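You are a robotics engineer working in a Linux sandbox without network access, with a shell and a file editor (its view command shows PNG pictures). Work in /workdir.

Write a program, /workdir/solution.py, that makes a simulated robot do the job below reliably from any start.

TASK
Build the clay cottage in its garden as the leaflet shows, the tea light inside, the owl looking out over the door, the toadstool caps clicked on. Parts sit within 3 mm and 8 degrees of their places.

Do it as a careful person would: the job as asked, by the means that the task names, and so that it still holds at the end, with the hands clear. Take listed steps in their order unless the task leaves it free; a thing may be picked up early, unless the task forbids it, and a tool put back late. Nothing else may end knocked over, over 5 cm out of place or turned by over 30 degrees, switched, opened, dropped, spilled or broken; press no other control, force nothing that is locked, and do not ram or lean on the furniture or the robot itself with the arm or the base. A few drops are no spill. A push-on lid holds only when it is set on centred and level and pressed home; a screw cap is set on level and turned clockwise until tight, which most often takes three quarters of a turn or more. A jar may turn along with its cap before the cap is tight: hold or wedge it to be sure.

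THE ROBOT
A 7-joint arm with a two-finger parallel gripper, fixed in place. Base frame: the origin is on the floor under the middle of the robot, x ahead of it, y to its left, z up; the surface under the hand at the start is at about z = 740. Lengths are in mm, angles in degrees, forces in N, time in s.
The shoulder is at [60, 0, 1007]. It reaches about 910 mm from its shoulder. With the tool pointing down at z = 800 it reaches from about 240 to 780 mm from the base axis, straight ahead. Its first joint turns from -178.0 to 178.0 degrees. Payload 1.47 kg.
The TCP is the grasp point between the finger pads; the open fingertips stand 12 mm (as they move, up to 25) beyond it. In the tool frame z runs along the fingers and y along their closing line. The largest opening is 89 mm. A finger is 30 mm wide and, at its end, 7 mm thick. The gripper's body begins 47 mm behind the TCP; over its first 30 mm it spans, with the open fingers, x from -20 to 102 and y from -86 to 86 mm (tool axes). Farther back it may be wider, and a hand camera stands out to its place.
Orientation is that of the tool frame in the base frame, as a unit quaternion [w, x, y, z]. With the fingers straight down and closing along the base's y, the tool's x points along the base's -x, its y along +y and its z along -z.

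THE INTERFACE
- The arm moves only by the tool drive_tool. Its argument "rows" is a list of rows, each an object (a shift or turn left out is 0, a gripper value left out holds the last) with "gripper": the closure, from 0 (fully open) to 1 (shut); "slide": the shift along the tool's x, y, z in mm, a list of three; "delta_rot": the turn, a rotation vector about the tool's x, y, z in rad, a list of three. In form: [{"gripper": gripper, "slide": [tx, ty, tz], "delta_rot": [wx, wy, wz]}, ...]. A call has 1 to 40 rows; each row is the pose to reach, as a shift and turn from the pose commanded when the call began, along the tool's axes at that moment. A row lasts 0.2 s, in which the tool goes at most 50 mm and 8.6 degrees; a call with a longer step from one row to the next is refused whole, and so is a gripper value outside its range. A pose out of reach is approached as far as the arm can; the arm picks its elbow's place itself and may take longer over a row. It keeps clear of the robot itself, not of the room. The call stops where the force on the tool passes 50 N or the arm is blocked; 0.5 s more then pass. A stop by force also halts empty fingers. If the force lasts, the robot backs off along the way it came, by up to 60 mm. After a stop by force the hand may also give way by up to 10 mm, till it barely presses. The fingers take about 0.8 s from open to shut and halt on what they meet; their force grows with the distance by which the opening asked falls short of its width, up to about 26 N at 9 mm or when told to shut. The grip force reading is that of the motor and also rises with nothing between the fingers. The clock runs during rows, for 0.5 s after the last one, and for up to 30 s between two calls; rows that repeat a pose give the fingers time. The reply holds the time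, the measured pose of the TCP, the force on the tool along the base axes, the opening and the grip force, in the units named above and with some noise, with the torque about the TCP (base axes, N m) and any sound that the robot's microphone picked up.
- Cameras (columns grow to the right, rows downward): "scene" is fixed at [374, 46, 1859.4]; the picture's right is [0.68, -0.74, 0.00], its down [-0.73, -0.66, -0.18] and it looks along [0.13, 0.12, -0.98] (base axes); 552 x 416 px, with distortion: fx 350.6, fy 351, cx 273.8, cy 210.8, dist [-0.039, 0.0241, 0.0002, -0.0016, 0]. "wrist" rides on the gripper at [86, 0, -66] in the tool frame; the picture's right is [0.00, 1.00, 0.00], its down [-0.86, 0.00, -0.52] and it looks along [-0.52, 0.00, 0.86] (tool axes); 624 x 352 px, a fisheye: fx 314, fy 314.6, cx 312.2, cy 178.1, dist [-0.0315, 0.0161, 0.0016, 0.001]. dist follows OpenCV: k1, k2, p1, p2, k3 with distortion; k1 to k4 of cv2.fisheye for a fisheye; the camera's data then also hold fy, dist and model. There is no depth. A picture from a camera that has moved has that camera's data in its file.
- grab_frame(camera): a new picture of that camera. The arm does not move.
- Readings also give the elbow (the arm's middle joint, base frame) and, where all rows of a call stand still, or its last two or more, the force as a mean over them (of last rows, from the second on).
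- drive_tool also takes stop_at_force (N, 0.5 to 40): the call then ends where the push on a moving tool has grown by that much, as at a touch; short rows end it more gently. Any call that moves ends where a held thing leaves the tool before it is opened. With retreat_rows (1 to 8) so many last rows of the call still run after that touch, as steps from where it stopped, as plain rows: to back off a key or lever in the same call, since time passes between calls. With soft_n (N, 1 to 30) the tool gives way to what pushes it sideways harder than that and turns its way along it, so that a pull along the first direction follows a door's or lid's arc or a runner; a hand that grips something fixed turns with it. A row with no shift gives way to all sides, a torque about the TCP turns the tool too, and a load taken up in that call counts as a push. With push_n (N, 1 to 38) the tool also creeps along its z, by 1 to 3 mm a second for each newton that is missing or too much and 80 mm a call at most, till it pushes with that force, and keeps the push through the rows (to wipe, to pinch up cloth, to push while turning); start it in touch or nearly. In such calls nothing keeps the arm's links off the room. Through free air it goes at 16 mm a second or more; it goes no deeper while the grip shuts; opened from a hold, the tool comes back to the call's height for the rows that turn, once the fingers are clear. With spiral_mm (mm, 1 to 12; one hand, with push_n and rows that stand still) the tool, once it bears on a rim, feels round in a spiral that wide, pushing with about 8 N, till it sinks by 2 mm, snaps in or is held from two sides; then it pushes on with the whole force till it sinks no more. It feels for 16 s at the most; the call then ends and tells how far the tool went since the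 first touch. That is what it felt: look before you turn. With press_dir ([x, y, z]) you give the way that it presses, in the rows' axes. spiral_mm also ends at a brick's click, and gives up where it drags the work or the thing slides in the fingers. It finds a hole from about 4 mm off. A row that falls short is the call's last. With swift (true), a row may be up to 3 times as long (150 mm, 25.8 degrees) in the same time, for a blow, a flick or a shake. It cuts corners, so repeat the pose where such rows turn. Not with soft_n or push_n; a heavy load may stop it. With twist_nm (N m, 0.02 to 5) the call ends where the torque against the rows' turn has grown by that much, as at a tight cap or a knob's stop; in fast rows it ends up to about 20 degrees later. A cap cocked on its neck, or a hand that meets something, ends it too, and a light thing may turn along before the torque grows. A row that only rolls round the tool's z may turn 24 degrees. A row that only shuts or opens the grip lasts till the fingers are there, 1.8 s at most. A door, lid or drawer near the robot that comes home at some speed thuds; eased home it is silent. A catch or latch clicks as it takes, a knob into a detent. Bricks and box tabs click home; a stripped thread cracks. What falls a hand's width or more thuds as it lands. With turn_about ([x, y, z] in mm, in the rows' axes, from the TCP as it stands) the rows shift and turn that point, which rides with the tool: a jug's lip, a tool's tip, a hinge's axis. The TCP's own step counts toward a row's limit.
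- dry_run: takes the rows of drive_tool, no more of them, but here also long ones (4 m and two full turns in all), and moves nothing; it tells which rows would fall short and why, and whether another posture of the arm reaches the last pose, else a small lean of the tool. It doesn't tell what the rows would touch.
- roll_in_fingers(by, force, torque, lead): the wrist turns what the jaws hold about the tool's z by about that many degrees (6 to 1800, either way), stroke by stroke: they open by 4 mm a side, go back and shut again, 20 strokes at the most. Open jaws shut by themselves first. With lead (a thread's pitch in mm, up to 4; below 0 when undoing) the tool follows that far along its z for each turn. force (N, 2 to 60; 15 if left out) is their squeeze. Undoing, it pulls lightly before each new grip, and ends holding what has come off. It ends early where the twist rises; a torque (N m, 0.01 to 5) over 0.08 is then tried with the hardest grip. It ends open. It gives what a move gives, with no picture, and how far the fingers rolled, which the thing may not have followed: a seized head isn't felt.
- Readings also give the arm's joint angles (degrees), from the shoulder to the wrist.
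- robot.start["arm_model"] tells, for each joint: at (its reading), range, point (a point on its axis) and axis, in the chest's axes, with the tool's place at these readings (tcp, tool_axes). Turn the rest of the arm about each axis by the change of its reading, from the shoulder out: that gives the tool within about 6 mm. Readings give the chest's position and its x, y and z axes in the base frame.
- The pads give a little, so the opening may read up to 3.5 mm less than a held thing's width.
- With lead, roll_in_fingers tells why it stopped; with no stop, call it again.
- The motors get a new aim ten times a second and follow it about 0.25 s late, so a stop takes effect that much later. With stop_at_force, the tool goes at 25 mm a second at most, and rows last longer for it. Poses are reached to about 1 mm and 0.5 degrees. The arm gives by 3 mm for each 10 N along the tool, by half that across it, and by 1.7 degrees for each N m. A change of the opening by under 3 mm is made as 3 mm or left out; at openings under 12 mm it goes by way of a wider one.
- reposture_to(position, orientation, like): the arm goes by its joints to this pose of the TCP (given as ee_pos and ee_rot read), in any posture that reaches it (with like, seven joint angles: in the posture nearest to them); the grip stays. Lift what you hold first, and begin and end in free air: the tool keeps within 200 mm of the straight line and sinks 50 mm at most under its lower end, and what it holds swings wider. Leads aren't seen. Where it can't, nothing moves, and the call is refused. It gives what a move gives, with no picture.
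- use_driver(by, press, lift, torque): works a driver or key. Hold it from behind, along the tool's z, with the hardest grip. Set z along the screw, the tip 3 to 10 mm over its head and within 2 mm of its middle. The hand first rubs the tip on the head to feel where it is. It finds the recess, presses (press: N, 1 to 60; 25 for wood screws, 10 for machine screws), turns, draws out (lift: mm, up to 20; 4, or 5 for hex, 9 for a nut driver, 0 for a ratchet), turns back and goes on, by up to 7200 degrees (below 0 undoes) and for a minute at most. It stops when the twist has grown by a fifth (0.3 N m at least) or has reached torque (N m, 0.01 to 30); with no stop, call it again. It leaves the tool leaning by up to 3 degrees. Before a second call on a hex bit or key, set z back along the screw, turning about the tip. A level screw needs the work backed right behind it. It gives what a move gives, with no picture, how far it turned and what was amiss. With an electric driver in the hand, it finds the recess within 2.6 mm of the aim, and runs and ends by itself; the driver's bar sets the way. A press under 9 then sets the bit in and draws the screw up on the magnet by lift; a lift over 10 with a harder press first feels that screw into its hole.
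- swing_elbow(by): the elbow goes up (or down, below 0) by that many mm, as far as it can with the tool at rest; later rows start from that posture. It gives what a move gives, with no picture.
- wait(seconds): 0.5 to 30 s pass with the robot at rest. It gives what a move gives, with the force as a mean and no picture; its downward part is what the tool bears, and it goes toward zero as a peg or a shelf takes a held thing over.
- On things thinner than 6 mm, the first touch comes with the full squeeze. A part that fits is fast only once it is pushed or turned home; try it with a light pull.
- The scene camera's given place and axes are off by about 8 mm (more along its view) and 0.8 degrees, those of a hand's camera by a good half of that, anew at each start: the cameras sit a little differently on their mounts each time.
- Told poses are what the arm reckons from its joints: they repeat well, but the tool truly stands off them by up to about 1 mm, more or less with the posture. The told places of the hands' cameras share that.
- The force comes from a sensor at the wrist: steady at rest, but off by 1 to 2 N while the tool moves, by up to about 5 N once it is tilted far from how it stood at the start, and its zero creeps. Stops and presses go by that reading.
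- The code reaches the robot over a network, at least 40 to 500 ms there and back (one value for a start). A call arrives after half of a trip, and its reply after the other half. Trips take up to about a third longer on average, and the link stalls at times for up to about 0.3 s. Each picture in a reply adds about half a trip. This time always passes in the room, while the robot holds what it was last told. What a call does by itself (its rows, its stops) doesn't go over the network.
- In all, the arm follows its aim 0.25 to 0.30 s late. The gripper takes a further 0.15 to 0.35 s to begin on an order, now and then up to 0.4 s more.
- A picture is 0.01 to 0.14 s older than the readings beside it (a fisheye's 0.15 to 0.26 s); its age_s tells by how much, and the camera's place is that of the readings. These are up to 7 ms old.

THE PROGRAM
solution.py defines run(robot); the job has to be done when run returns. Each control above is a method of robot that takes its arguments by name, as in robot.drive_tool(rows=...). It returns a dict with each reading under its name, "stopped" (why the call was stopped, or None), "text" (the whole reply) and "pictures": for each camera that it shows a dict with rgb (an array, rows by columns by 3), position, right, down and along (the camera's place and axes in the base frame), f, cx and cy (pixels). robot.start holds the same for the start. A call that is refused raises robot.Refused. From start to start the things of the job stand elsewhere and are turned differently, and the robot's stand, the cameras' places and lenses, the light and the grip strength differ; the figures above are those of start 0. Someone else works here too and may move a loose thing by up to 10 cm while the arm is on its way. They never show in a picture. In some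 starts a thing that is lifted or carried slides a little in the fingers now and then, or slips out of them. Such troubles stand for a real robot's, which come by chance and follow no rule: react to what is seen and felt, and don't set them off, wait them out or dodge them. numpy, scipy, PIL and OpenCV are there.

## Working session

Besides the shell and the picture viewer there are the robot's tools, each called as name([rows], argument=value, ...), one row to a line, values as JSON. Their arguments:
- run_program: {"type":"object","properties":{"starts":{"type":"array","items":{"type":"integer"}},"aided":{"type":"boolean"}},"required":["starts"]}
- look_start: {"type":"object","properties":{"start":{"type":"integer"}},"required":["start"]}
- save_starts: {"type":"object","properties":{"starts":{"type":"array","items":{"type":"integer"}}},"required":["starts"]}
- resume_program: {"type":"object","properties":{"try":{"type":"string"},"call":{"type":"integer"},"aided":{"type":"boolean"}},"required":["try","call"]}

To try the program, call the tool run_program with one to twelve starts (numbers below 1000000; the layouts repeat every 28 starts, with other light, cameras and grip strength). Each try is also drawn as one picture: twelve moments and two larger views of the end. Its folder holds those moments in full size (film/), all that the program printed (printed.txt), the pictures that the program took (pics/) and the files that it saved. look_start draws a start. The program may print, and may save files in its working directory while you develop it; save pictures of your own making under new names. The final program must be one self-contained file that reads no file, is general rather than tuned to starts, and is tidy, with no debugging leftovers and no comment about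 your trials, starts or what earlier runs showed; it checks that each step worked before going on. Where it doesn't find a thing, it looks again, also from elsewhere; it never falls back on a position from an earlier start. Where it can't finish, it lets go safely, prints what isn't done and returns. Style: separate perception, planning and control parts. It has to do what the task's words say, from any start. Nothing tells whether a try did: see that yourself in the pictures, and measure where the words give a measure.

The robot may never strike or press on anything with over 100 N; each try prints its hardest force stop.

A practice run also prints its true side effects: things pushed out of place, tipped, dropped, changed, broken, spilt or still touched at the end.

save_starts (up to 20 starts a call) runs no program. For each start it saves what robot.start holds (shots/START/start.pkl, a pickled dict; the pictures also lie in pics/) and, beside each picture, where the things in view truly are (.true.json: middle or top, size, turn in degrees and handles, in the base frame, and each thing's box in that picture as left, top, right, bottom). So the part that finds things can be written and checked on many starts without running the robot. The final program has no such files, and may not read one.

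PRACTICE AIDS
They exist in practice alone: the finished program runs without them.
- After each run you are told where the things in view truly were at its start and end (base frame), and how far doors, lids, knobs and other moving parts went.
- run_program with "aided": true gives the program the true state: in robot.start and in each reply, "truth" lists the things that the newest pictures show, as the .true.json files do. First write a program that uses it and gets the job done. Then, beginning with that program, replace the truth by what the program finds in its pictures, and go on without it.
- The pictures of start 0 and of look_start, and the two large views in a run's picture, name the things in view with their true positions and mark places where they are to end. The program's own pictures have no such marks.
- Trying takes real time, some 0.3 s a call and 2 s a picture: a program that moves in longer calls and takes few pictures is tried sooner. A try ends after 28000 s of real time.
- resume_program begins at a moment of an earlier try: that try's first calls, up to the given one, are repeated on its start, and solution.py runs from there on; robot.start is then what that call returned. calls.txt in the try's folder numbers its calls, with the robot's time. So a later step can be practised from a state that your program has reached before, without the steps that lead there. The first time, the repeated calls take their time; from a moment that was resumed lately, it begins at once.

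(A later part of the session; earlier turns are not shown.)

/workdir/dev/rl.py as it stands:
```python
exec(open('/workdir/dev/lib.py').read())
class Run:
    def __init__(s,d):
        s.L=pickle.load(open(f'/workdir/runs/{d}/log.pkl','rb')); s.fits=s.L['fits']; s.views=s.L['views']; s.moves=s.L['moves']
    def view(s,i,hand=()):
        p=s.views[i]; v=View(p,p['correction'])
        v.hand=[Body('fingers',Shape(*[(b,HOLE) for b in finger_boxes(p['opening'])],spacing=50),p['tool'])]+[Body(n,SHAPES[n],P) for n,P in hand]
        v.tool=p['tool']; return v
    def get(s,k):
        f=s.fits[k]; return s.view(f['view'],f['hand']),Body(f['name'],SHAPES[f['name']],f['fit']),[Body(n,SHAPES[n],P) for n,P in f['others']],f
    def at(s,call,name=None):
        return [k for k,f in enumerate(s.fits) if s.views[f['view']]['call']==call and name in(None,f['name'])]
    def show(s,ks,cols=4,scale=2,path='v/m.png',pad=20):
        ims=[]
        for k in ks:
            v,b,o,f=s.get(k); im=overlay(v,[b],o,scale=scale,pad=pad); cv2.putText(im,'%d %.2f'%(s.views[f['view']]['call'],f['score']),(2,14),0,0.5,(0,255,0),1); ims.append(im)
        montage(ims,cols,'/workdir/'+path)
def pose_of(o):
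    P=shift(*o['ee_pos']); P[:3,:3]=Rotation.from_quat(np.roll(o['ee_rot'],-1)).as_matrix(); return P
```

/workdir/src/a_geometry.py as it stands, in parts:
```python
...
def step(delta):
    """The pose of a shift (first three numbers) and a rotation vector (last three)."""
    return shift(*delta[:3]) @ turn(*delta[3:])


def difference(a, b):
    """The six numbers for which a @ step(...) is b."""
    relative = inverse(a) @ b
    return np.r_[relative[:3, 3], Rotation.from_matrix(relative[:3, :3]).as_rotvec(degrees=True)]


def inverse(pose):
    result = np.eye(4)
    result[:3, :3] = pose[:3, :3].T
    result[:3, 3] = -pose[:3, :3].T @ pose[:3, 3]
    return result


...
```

```bash
cd /workdir && cat > dev/q2.py <<'E'
exec(open('/workdir/dev/rl.py').read())
L=pickle.load(open('runs/008_start7/q.pkl','rb'))
P0=pose_of(L[0][3]); C=np.eye(4)
for tag,s,r,o in L:
    C=C@step(np.r_[s,r]); M=inverse(P0)@pose_of(o)
    print(tag,difference(np.eye(4),C)[[0,1,2,3,5]],difference(np.eye(4),M),o['ee_pos'],np.array(o['joint angles']))
E
python3 dev/q2.py | awk 'NR%1==0' | cut -c1-170 | sed -n '1,34p;66,82p;98,112p;126,140p;154,209p'
```

```text
0 [0. 0. 0. 0. 0.] [0. 0. 0. 0. 0. 0.] [606.7, -238.1, 953.8] [  1.8  28.9 -33.1  85.1  16.4  70.9 175.1]
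t0 [0.2 0.  0.  0.  0. ] [0. 0. 0. 0. 0. 0.] [606.7, -238.1, 953.8] [  1.8  28.9 -33.1  85.1  16.4  70.9 175.1]
t0 [0.4 0.  0.  0.  0. ] [0.86 0.33 0.1  0.   0.   0.  ] [606.1, -237.4, 953.7] [  1.9  28.7 -33.2  85.4  16.3  70.8 175.2]
t0 [0.6 0.  0.  0.  0. ] [0.86 0.33 0.1  0.   0.   0.  ] [606.1, -237.4, 953.7] [  1.9  28.7 -33.2  85.4  16.3  70.8 175.2]
t0 [0.8 0.  0.  0.  0. ] [0.77 0.37 0.1  0.   0.   0.  ] [606.2, -237.4, 953.7] [  1.9  28.7 -33.2  85.4  16.3  70.8 175.2]
t0 [1. 0. 0. 0. 0.] [0.77 0.37 0.1  0.   0.   0.  ] [606.2, -237.4, 953.7] [  1.9  28.7 -33.2  85.4  16.3  70.8 175.2]
t0 [1.2 0.  0.  0.  0. ] [0.77 0.37 0.1  0.   0.   0.  ] [606.2, -237.4, 953.7] [  1.9  28.7 -33.2  85.4  16.3  70.8 175.2]
t0 [1.4 0.  0.  0.  0. ] [1.99 0.73 0.1  0.   0.   0.  ] [605.3, -236.5, 953.7] [  2.1  28.4 -33.2  85.7  16.2  70.7 175.2]
t0 [1.6 0.  0.  0.  0. ] [1.99 0.73 0.1  0.   0.   0.  ] [605.3, -236.5, 953.7] [  2.1  28.5 -33.2  85.7  16.2  70.7 175.2]
t0 [1.8 0.  0.  0.  0. ] [2.04 0.82 0.11 0.   0.   0.  ] [605.3, -236.4, 953.7] [  2.1  28.5 -33.2  85.7  16.2  70.7 175.2]
t0 [2. 0. 0. 0. 0.] [2.04 0.82 0.11 0.   0.   0.  ] [605.3, -236.4, 953.7] [  2.1  28.5 -33.2  85.7  16.2  70.7 175.2]
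t0 [2.2 0.  0.  0.  0. ] [1.99 0.73 0.1  0.   0.   0.  ] [605.3, -236.5, 953.7] [  2.1  28.5 -33.2  85.7  16.2  70.7 175.2]
t0 [2.4 0.  0.  0.  0. ] [2.04 0.82 0.11 0.   0.   0.  ] [605.3, -236.4, 953.7] [  2.1  28.5 -33.2  85.7  16.2  70.7 175.2]
t0 [2.6 0.  0.  0.  0. ] [2.81 0.97 0.21 0.   0.   0.  ] [604.7, -235.9, 953.6] [  2.2  28.2 -33.2  86.   16.1  70.6 175.3]
t0 [2.8 0.  0.  0.  0. ] [2.81 0.97 0.21 0.   0.   0.  ] [604.7, -235.9, 953.6] [  2.2  28.3 -33.2  86.   16.1  70.6 175.3]
t0 [3. 0. 0. 0. 0.] [2.81 0.97 0.21 0.   0.   0.  ] [604.7, -235.9, 953.6] [  2.2  28.3 -33.2  86.   16.1  70.6 175.3]
t0 [3.2 0.  0.  0.  0. ] [ 3.05  0.16 -0.3   0.    0.    0.  ] [604.1, -236.5, 954.1] [  2.2  28.2 -33.3  86.1  16.1  70.5 175.2]
t0 [3. 0. 0. 0. 0.] [ 3.05  0.16 -0.2   0.    0.    0.  ] [604.1, -236.5, 954.0] [  2.2  28.2 -33.3  86.1  16.1  70.5 175.2]
t0 [2.8 0.  0.  0.  0. ] [ 3.05  0.16 -0.2   0.    0.    0.  ] [604.1, -236.5, 954.0] [  2.2  28.2 -33.3  86.1  16.1  70.5 175.2]
t0 [2.6 0.  0.  0.  0. ] [ 3.05  0.16 -0.2   0.    0.    0.  ] [604.1, -236.5, 954.0] [  2.2  28.2 -33.3  86.1  16.1  70.5 175.2]
t0 [2.4 0.  0.  0.  0. ] [ 3.05  0.16 -0.2   0.    0.    0.  ] [604.1, -236.5, 954.0] [  2.2  28.2 -33.3  86.1  16.1  70.5 175.2]
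t0 [2.2 0.  0.  0.  0. ] [2.04 0.82 0.21 0.   0.   0.  ] [605.3, -236.4, 953.6] [  2.1  28.4 -33.2  85.7  16.2  70.7 175.2]
t0 [2. 0. 0. 0. 0.] [2.04 0.82 0.31 0.   0.   0.  ] [605.3, -236.4, 953.5] [  2.1  28.5 -33.2  85.7  16.2  70.7 175.2]
t0 [1.8 0.  0.  0.  0. ] [2.04 0.82 0.31 0.   0.   0.  ] [605.3, -236.4, 953.5] [  2.1  28.5 -33.2  85.7  16.2  70.7 175.2]
t0 [1.6 0.  0.  0.  0. ] [2.04 0.82 0.31 0.   0.   0.  ] [605.3, -236.4, 953.5] [  2.1  28.5 -33.2  85.7  16.2  70.7 175.2]
t0 [1.4 0.  0.  0.  0. ] [2.04 0.82 0.31 0.   0.   0.  ] [605.3, -236.4, 953.5] [  2.1  28.5 -33.2  85.7  16.2  70.7 175.2]
t0 [1.2 0.  0.  0.  0. ] [ 0.96  0.5   0.1   0.11 -0.03  0.  ] [606.1, -237.2, 953.7] [  1.9  28.7 -33.2  85.4  16.3  70.8 175.2]
t0 [1. 0. 0. 0. 0.] [0.96 0.5  0.1  0.   0.   0.  ] [606.1, -237.2, 953.7] [  1.9  28.7 -33.2  85.4  16.3  70.8 175.2]
t0 [0.8 0.  0.  0.  0. ] [0.96 0.5  0.1  0.   0.   0.  ] [606.1, -237.2, 953.7] [  1.9  28.7 -33.2  85.4  16.3  70.8 175.2]
t0 [0.6 0.  0.  0.  0. ] [ 0.96  0.5   0.1   0.11 -0.03  0.  ] [606.1, -237.2, 953.7] [  1.9  28.7 -33.2  85.4  16.3  70.8 175.2]
t0 [0.4 0.  0.  0.  0. ] [0.96 0.5  0.1  0.   0.   0.  ] [606.1, -237.2, 953.7] [  1.9  28.7 -33.2  85.4  16.3  70.8 175.2]
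t0 [0.2 0.  0.  0.  0. ] [-0.08  0.27  0.1   0.11 -0.03  0.  ] [606.9, -237.9, 953.7] [  1.8  28.9 -33.2  85.1  16.4  70.9 175.1]
t0 [0. 0. 0. 0. 0.] [-0.08  0.27  0.1   0.11 -0.03  0.  ] [606.9, -237.9, 953.7] [  1.8  28.9 -33.2  85.1  16.4  70.9 175.1]
t1 [0.  0.2 0.  0.  0. ] [-0.08  0.27  0.1   0.    0.    0.  ] [606.9, -237.9, 953.7] [  1.8  28.9 -33.2  85.1  16.4  70.9 175.1]
t2 [0.  0.  0.2 0.  0. ] [-0.17  0.32  0.2   0.    0.    0.  ] [607.0, -237.9, 953.6] [  1.8  28.8 -33.2  85.1  16.4  70.9 175.1]
t2 [0.  0.  0.4 0.  0. ] [-0.17  0.32  0.2   0.    0.    0.  ] [607.0, -237.9, 953.6] [  1.8  28.8 -33.2  85.1  16.4  70.9 175.1]
t2 [0.  0.  0.6 0.  0. ] [-0.17  0.32  0.2   0.    0.    0.  ] [607.0, -237.9, 953.6] [  1.8  28.8 -33.2  85.1  16.4  70.9 175.1]
t2 [0.  0.  0.8 0.  0. ] [ 0.19  0.34  1.7   0.11 -0.03  0.  ] [606.7, -237.7, 952.1] [  1.8  28.9 -33.1  85.3  16.4  70.7 175.1]
t2 [0. 0. 1. 0. 0.] [ 0.1   0.39  1.6   0.11 -0.03  0.  ] [606.8, -237.7, 952.2] [  1.8  28.9 -33.1  85.2  16.4  70.7 175.1]
t2 [0.  0.  1.2 0.  0. ] [0.1  0.39 1.6  0.   0.   0.  ] [606.8, -237.7, 952.2] [  1.8  28.9 -33.1  85.2  16.4  70.7 175.1]
t2 [0.  0.  1.4 0.  0. ] [ 0.1   0.39  1.6   0.11 -0.03  0.  ] [606.8, -237.7, 952.2] [  1.8  28.9 -33.1  85.3  16.4  70.7 175.1]
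t2 [0.  0.  1.6 0.  0. ] [0.1  0.39 1.6  0.   0.   0.  ] [606.8, -237.7, 952.2] [  1.8  28.9 -33.1  85.2  16.4  70.7 175.1]
t2 [0.  0.  1.8 0.  0. ] [ 0.27  0.07  2.5   0.11 -0.03  0.  ] [606.5, -237.9, 951.3] [  1.8  28.9 -33.1  85.4  16.4  70.6 175.1]
t2 [0. 0. 2. 0. 0.] [ 0.18  0.12  2.4   0.11 -0.03  0.  ] [606.6, -237.9, 951.4] [  1.8  28.9 -33.1  85.4  16.4  70.6 175.1]
t2 [0.  0.  2.2 0.  0. ] [0.18 0.12 2.4  0.   0.   0.  ] [606.6, -237.9, 951.4] [  1.8  28.9 -33.1  85.4  16.4  70.6 175.1]
t2 [0.  0.  2.4 0.  0. ] [0.18 0.12 2.4  0.   0.   0.  ] [606.6, -237.9, 951.4] [  1.8  28.9 -33.1  85.4  16.4  70.6 175.1]
t2 [0.  0.  2.6 0.  0. ] [ 0.18  0.12  2.4   0.11 -0.03  0.  ] [606.6, -237.9, 951.4] [  1.8  28.9 -33.1  85.4  16.4  70.6 175.1]
t2 [0.  0.  2.8 0.  0. ] [ 0.23  0.2   3.2   0.11 -0.03  0.  ] [606.6, -237.8, 950.6] [  1.9  29.  -33.1  85.5  16.5  70.4 175. ]
t2 [0. 0. 3. 0. 0.] [0.14 0.25 3.1  0.   0.   0.  ] [606.7, -237.8, 950.7] [  1.9  29.  -33.1  85.5  16.5  70.4 175. ]
t2 [0.  0.  3.2 0.  0. ] [ 0.14  0.25  3.1   0.11 -0.03  0.  ] [606.7, -237.8, 950.7] [  1.9  29.  -33.1  85.5  16.5  70.4 175. ]
t2 [0. 0. 3. 0. 0.] [0.14 0.25 3.1  0.   0.   0.  ] [606.7, -237.8, 950.7] [  1.9  28.9 -33.1  85.5  16.5  70.4 175. ]
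r0 [0.  0.  0.  0.1 0. ] [ 0.01  0.22  0.3   0.11 -0.03  0.  ] [606.8, -237.9, 953.5] [  1.8  28.8 -33.2  85.2  16.4  70.8 175.1]
r0 [0.  0.  0.  0.2 0. ] [0.01 0.22 0.3  0.   0.   0.  ] [606.8, -237.9, 953.5] [  1.8  28.8 -33.2  85.2  16.4  70.8 175.1]
r0 [0.  0.  0.  0.3 0. ] [-0.08  0.27  0.3   0.5   0.11  0.  ] [606.9, -237.9, 953.5] [  2.   29.1 -33.3  84.9  16.   71.1 175.4]
r0 [0.  0.  0.  0.4 0. ] [0.06 0.31 0.3  0.5  0.11 0.  ] [606.8, -237.8, 953.5] [  2.   29.  -33.3  84.9  16.   71.1 175.4]
r0 [0.  0.  0.  0.5 0. ] [0.01 0.22 0.3  0.5  0.11 0.  ] [606.8, -237.9, 953.5] [  2.   29.1 -33.3  84.9  16.   71.1 175.4]
r0 [0.  0.  0.  0.6 0. ] [0.01 0.22 0.3  0.5  0.11 0.  ] [606.8, -237.9, 953.5] [  2.   29.1 -33.3  84.9  16.   71.1 175.4]
r0 [0.  0.  0.  0.7 0. ] [0.01 0.22 0.3  0.5  0.11 0.  ] [606.8, -237.9, 953.5] [  2.   29.1 -33.3  84.9  16.   71.1 175.4]
r0 [0.  0.  0.  0.8 0. ] [ 0.06  0.53  0.5   0.92 -0.12  0.  ] [606.9, -237.6, 953.3] [  2.3  29.  -33.4  85.1  15.7  70.8 175.7]
r0 [0.  0.  0.  0.9 0. ] [ 0.02  0.45  0.4   0.92 -0.12  0.  ] [606.9, -237.7, 953.4] [  2.3  29.  -33.4  85.1  15.7  70.8 175.7]
r0 [0. 0. 0. 1. 0.] [ 0.02  0.45  0.4   0.92 -0.12  0.  ] [606.9, -237.7, 953.4] [  2.3  29.  -33.4  85.1  15.7  70.8 175.7]
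r0 [0.  0.  0.  1.1 0. ] [-0.02  0.58  0.4   1.42 -0.01  0.  ] [607.0, -237.6, 953.4] [  2.5  29.2 -33.5  84.8  15.3  71.1 176. ]
r0 [0.  0.  0.  1.2 0. ] [-0.02  0.58  0.4   1.42 -0.01  0.  ] [607.0, -237.6, 953.4] [  2.5  29.2 -33.5  84.8  15.3  71.1 176. ]
r0 [0.  0.  0.  1.3 0. ] [ 0.06  0.53  0.4   1.42 -0.01  0.  ] [606.9, -237.6, 953.4] [  4.3  29.8 -36.   84.8  16.7  71.3 175.1]
r0 [0.  0.  0.  1.4 0. ] [-0.02  0.58  0.4   1.42 -0.01  0.  ] [607.0, -237.6, 953.4] [  4.3  29.8 -36.   84.8  16.7  71.3 175.1]
r0 [0.  0.  0.  1.3 0. ] [-0.02  0.58  0.4   1.42 -0.01  0.  ] [607.0, -237.6, 953.4] [  4.3  29.8 -36.   84.8  16.7  71.3 175.1]
r2 [ 0.   0.   0.  -0.   0.1] [ 0.1   0.4   0.4   0.42 -0.22 -0.  ] [606.8, -237.7, 953.4] [  4.   29.3 -35.8  85.4  17.4  70.8 174.6]
r2 [ 0.   0.   0.  -0.   0.2] [ 0.1   0.4   0.4   0.42 -0.22 -0.  ] [606.8, -237.7, 953.4] [  4.   29.3 -35.8  85.4  17.4  70.8 174.6]
r2 [ 0.   0.   0.  -0.   0.3] [ 0.15  0.49  0.    0.33 -0.09  0.36] [606.8, -237.6, 953.8] [  3.8  29.5 -35.8  85.   17.6  71.2 174.8]
r2 [ 0.   0.   0.  -0.   0.4] [ 0.15  0.49  0.    0.33 -0.09  0.36] [606.8, -237.6, 953.8] [  3.8  29.5 -35.8  85.   17.6  71.2 174.8]
r2 [ 0.   0.   0.  -0.   0.5] [ 0.15  0.49  0.    0.33 -0.09  0.36] [606.8, -237.6, 953.8] [  3.8  29.5 -35.8  85.   17.6  71.2 174.8]
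r2 [ 0.   0.   0.  -0.   0.6] [ 0.15  0.49  0.1   0.33 -0.09  0.83] [606.8, -237.6, 953.7] [  3.9  29.5 -35.9  85.   17.6  71.3 175.3]
r2 [ 0.   0.   0.  -0.   0.7] [ 0.15  0.49  0.    0.33 -0.09  0.83] [606.8, -237.6, 953.8] [  3.9  29.5 -35.9  85.   17.6  71.3 175.3]
r2 [ 0.   0.   0.  -0.   0.8] [ 0.15  0.49  0.    0.33 -0.09  0.83] [606.8, -237.6, 953.8] [  3.9  29.5 -35.9  85.   17.6  71.3 175.3]
r2 [ 0.   0.   0.  -0.   0.9] [ 0.15  0.49  0.    0.33 -0.09  0.83] [606.8, -237.6, 953.8] [  3.9  29.5 -35.9  85.   17.6  71.3 175.3]
r2 [ 0.  0.  0. -0.  1.] [ 0.15  0.49  0.    0.33 -0.09  0.83] [606.8, -237.6, 953.8] [  3.9  29.5 -35.9  85.   17.6  71.3 175.3]
r2 [ 0.   0.   0.  -0.   1.1] [ 0.15  0.49  0.1   0.33 -0.09  1.31] [606.8, -237.6, 953.7] [  3.9  29.6 -36.   85.   17.7  71.3 175.7]
r2 [ 0.   0.   0.  -0.   1.2] [ 0.15  0.49  0.    0.33 -0.09  1.31] [606.8, -237.6, 953.8] [  3.9  29.6 -36.   85.   17.7  71.3 175.7]
r2 [ 0.   0.   0.  -0.   1.3] [ 0.15  0.49  0.    0.33 -0.09  1.31] [606.8, -237.6, 953.8] [  3.9  29.6 -36.   85.   17.7  71.3 175.7]
r2 [ 0.   0.   0.  -0.   1.4] [ 0.06  0.53  0.    0.33 -0.09  1.31] [606.9, -237.6, 953.8] [  3.9  29.6 -36.   85.   17.7  71.3 175.7]
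r2 [ 0.   0.   0.  -0.   1.3] [ 0.15  0.49  0.    0.33 -0.09  1.31] [606.8, -237.6, 953.8] [  3.9  29.6 -36.   85.   17.7  71.3 175.7]
fro [ 5.  0.  0. -0. -0.] [ 4.58  0.46  0.51  0.33 -0.09  0.25] [602.9, -235.5, 953.3] [  4.4  28.6 -36.   86.5  17.2  70.7 174.9]
to [ 0.  0.  0. -0. -0.] [ 0.25  0.66  0.1   0.33 -0.09  0.25] [606.8, -237.4, 953.7] [  3.8  29.5 -35.8  85.   17.6  71.2 174.8]
fro [ 5.  0.  0. -0. -0.] [ 5.04  0.89  0.31  0.33 -0.09  0.25] [602.7, -234.9, 953.5] [  4.5  28.5 -36.   86.6  17.2  70.6 175. ]
to [ 0.  0.  0. -0. -0.] [-0.17  0.32  0.3   0.33 -0.09  0.25] [607.0, -237.9, 953.5] [  3.8  29.6 -35.8  84.9  17.6  71.3 174.7]
fro [ 5.  0.  0. -0. -0.] [ 5.13  0.85 -0.19  0.33 -0.09  0.25] [602.6, -234.9, 954.0] [  4.5  28.4 -36.1  86.6  17.1  70.7 175. ]
to [ 0.  0.  0. -0. -0.] [-0.1   0.85  0.3   0.33 -0.09  0.25] [607.2, -237.4, 953.5] [  3.9  29.5 -35.8  85.   17.6  71.2 174.8]
fro [ 5.  0.  0. -0. -0.] [ 4.95  0.72 -0.19  0.33 -0.09  0.25] [602.7, -235.1, 954.0] [  4.5  28.5 -36.1  86.5  17.2  70.7 174.9]
to [ 0.  0.  0. -0. -0.] [-0.25  0.59  0.1   0.33 -0.09  0.25] [607.2, -237.7, 953.7] [  3.8  29.6 -35.8  84.9  17.6  71.3 174.7]
fro [ 5.  0.  0. -0. -0.] [ 5.44  0.79  0.21  0.33 -0.09  0.25] [602.3, -234.8, 953.6] [  4.6  28.4 -36.1  86.7  17.2  70.6 174.9]
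to [ 0.  0.  0. -0. -0.] [-0.07  0.49  0.5   0.33 -0.09  0.25] [607.0, -237.7, 953.3] [  3.8  29.6 -35.8  85.   17.6  71.2 174.7]
fro [ 5.  0.  0. -0. -0.] [ 5.44  0.57 -0.29  0.33 -0.09  0.25] [602.2, -235.0, 954.1] [  4.6  28.4 -36.1  86.6  17.1  70.6 174.9]
to [ 0.  0.  0. -0. -0.] [-0.12  0.41 -0.1   0.33 -0.09  0.25] [607.0, -237.8, 953.9] [  3.8  29.6 -35.9  84.9  17.6  71.3 174.7]
fro [ 5.  0.  0. -0. -0.] [ 5.3   0.53 -0.09  0.33 -0.09  0.25] [602.3, -235.1, 953.9] [  4.6  28.4 -36.1  86.6  17.2  70.6 174.9]
to [ 0.  0.  0. -0. -0.] [-0.07  0.49  0.3   0.33 -0.09  0.25] [607.0, -237.7, 953.5] [  3.8  29.6 -35.9  84.9  17.6  71.3 174.7]
fro [ 5.  0.  0. -0. -0.] [ 4.54  0.6   0.21  0.33 -0.09  0.25] [603.0, -235.4, 953.6] [  4.5  28.6 -36.1  86.4  17.2  70.7 174.9]
to [ 0.  0.  0. -0. -0.] [ 0.3   0.75  0.1   0.33 -0.09  0.25] [606.8, -237.3, 953.7] [  3.9  29.5 -35.9  85.   17.6  71.2 174.8]
up [ 0.  0. -5. -0. -0.] [ 0.3   0.77 -5.1   0.33 -0.09  0.25] [606.8, -237.3, 958.9] [  3.9  29.3 -36.   84.5  17.5  71.9 174.9]
dn [ 0.  0.  0. -0. -0.] [ 0.12  0.85  0.2   0.33 -0.09  0.25] [607.0, -237.3, 953.6] [  3.9  29.5 -35.9  85.   17.6  71.2 174.8]
up [ 0.  0. -5. -0. -0.] [ 0.35  0.86 -4.6   0.33 -0.09  0.25] [606.8, -237.2, 958.4] [  3.9  29.4 -36.   84.4  17.5  71.9 174.9]
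dn [ 0.  0.  0. -0. -0.] [-0.15  0.77  0.2   0.33 -0.09  0.25] [607.2, -237.5, 953.6] [  3.9  29.6 -35.9  84.9  17.7  71.3 174.8]
up [ 0.  0. -5. -0. -0.] [ 0.    1.27 -4.6   0.33 -0.09  0.25] [607.3, -237.0, 958.4] [  3.9  29.4 -36.   84.4  17.5  71.9 174.9]
dn [ 0.  0.  0. -0. -0.] [-0.06  0.72  0.3   0.33 -0.09  0.25] [607.1, -237.5, 953.5] [  3.9  29.6 -35.9  84.9  17.7  71.3 174.7]
up [ 0.  0. -5. -0. -0.] [-0.01  0.83 -5.    0.33 -0.09  0.25] [607.1, -237.4, 958.8] [  3.9  29.4 -36.   84.3  17.5  72.  174.9]
dn [ 0.  0.  0. -0. -0.] [ 0.07  0.76  0.2   0.33 -0.09  0.25] [607.0, -237.4, 953.6] [  3.9  29.6 -35.9  84.9  17.7  71.3 174.7]
up [ 0.  0. -5. -0. -0.] [ 0.17  0.95 -4.1   0.33 -0.09  0.25] [607.0, -237.2, 957.9] [  3.9  29.4 -36.   84.4  17.6  71.9 174.8]
dn [ 0.  0.  0. -0. -0.] [-0.02  0.81  0.2   0.33 -0.09  0.25] [607.1, -237.4, 953.6] [  3.9  29.6 -35.9  85.   17.7  71.3 174.7]
up [ 0.  0. -5. -0. -0.] [ 0.21  0.82 -5.2   0.33 -0.09  0.25] [606.9, -237.3, 959.0] [  3.9  29.4 -36.   84.4  17.5  72.  174.9]
dn [ 0.  0.  0. -0. -0.] [ 0.11  0.62  0.6   0.33 -0.09  0.25] [606.9, -237.5, 953.2] [  3.9  29.6 -35.9  85.   17.7  71.2 174.7]
up [ 0.  0. -5. -0. -0.] [ 0.16  0.73 -4.7   0.33 -0.09  0.25] [606.9, -237.4, 958.5] [  3.9  29.4 -36.   84.4  17.5  72.  174.8]
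dn [ 0.  0.  0. -0. -0.] [-0.16  0.54  0.3   0.33 -0.09  0.25] [607.1, -237.7, 953.5] [  3.9  29.7 -35.9  84.9  17.7  71.3 174.7]
up [ 0.  0. -5. -0. -0.] [-0.46  0.84 -4.7   0.33 -0.09  0.25] [607.5, -237.6, 958.5] [  3.9  29.5 -36.   84.3  17.6  72.  174.8]
dn [ 0.  0.  0. -0. -0.] [-0.15  0.77 -0.2   0.33 -0.09  0.25] [607.2, -237.5, 954.0] [  3.9  29.7 -35.9  84.8  17.7  71.4 174.7]
z1 [ 0.  0.  1. -0. -0.] [-0.46  0.82  0.8   0.33 -0.09  0.25] [607.5, -237.6, 953.0] [  3.9  29.7 -35.9  84.9  17.7  71.2 174.7]
z1 [ 0.  0.  2. -0. -0.] [-0.28  0.94  1.7   0.33 -0.09  0.25] [607.4, -237.4, 952.1] [  3.9  29.8 -35.9  85.   17.8  71.1 174.7]
z1 [ 0.  0.  3. -0. -0.] [-0.51  0.95  2.7   0.33 -0.09  0.25] [607.6, -237.5, 951.1] [  3.9  29.8 -35.9  85.1  17.8  70.9 174.7]
z1 [ 0.  0.  4. -0. -0.] [-0.24  0.8   3.8   0.33 -0.09  0.25] [607.3, -237.5, 950.0] [  3.9  29.8 -35.9  85.2  17.8  70.8 174.6]
z1 [ 0.  0.  5. -0. -0.] [-0.38  0.76  4.9   0.33 -0.09  0.25] [607.4, -237.6, 948.9] [  3.9  29.9 -35.8  85.3  17.9  70.7 174.6]
z1 [ 0.  0.  6. -0. -0.] [-0.47  0.8   5.9   0.33 -0.09  0.25] [607.5, -237.6, 947.9] [  3.9  29.9 -35.8  85.4  17.9  70.5 174.6]
z1 [ 0.  0.  7. -0. -0.] [-0.38  0.75  6.6   0.33 -0.09  0.25] [607.4, -237.6, 947.2] [  3.9  29.9 -35.8  85.6  17.9  70.4 174.6]
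z1 [ 0.  0.  8. -0. -0.] [-0.52  0.7   7.6   0.33 -0.09  0.25] [607.5, -237.7, 946.2] [  3.9  30.  -35.8  85.7  17.9  70.2 174.6]
z1 [ 0.  0.  9. -0. -0.] [-0.34  0.83  8.6   0.33 -0.09  0.25] [607.4, -237.5, 945.2] [  3.9  30.  -35.8  85.8  18.   70.1 174.5]
z1 [ 0.  0. 10. -0. -0.] [-0.39  0.74  9.9   0.33 -0.09  0.25] [607.4, -237.6, 943.9] [  3.9  30.  -35.8  85.9  18.   70.  174.5]
z1 [ 0.  0. 11. -0. -0.] [-0.39  0.73 10.8   0.33 -0.09  0.25] [607.4, -237.6, 943.0] [  3.9  30.1 -35.8  86.   18.   69.8 174.5]
z1 [ 0.  0. 12. -0. -0.] [-0.52  0.69 11.6   0.33 -0.09  0.25] [607.5, -237.7, 942.2] [  3.9  30.1 -35.7  86.1  18.1  69.7 174.5]
z1s [ 0.  0. 11. -0. -0.] [-0.52  0.69 11.5   0.33 -0.09  0.25] [607.5, -237.7, 942.3] [  3.9  30.1 -35.7  86.1  18.1  69.7 174.5]
z1s [ 0.  0. 10. -0. -0.] [-0.48  0.56 10.3   0.33 -0.09  0.25] [607.4, -237.8, 943.5] [  3.9  30.1 -35.8  86.   18.   69.8 174.5]
z1s [ 0.  0.  9. -0. -0.] [-0.34  0.83  9.2   0.33 -0.09  0.25] [607.4, -237.5, 944.6] [  4.   30.  -35.8  85.9  18.   70.  174.5]
z1s [ 0.  0.  8. -0. -0.] [-0.02  0.77  8.1   0.33 -0.09  0.25] [607.1, -237.4, 945.7] [  4.   29.9 -35.8  85.8  17.9  70.1 174.5]
z1s [ 0.  0.  7. -0. -0.] [-0.2   0.87  7.1   0.33 -0.09  0.25] [607.3, -237.4, 946.7] [  4.   29.9 -35.8  85.7  17.9  70.3 174.6]
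z1s [ 0.  0.  6. -0. -0.] [-0.25  0.57  6.    0.33 -0.09  0.25] [607.2, -237.7, 947.8] [  4.   29.8 -35.9  85.6  17.9  70.4 174.6]
z1s [ 0.  0.  5. -0. -0.] [ 0.11  0.6   4.9   0.33 -0.09  0.25] [606.9, -237.5, 948.9] [  4.   29.8 -35.9  85.5  17.8  70.6 174.6]
z1s [ 0.  0.  4. -0. -0.] [ 0.02  0.65  4.1   0.33 -0.09  0.25] [607.0, -237.5, 949.7] [  4.   29.8 -35.9  85.4  17.8  70.7 174.6]
z1s [ 0.  0.  3. -0. -0.] [-0.15  0.98  2.9   0.33 -0.09  0.25] [607.3, -237.3, 950.9] [  3.9  29.7 -35.9  85.2  17.8  70.9 174.7]
z1s [ 0.  0.  2. -0. -0.] [-0.37  0.99  1.8   0.33 -0.09  0.25] [607.5, -237.4, 952.0] [  3.9  29.7 -35.9  85.1  17.8  71.  174.7]
z1s [ 0.  0.  1. -0. -0.] [-0.38  0.77  0.8   0.33 -0.09  0.25] [607.4, -237.6, 953.0] [  3.9  29.7 -35.9  85.   17.7  71.2 174.7]
z1s [ 0.  0. -0. -0. -0.] [-0.34  0.64 -0.2   0.33 -0.09  0.25] [607.3, -237.7, 954.0] [  3.9  29.6 -36.   84.8  17.7  71.3 174.7]
```

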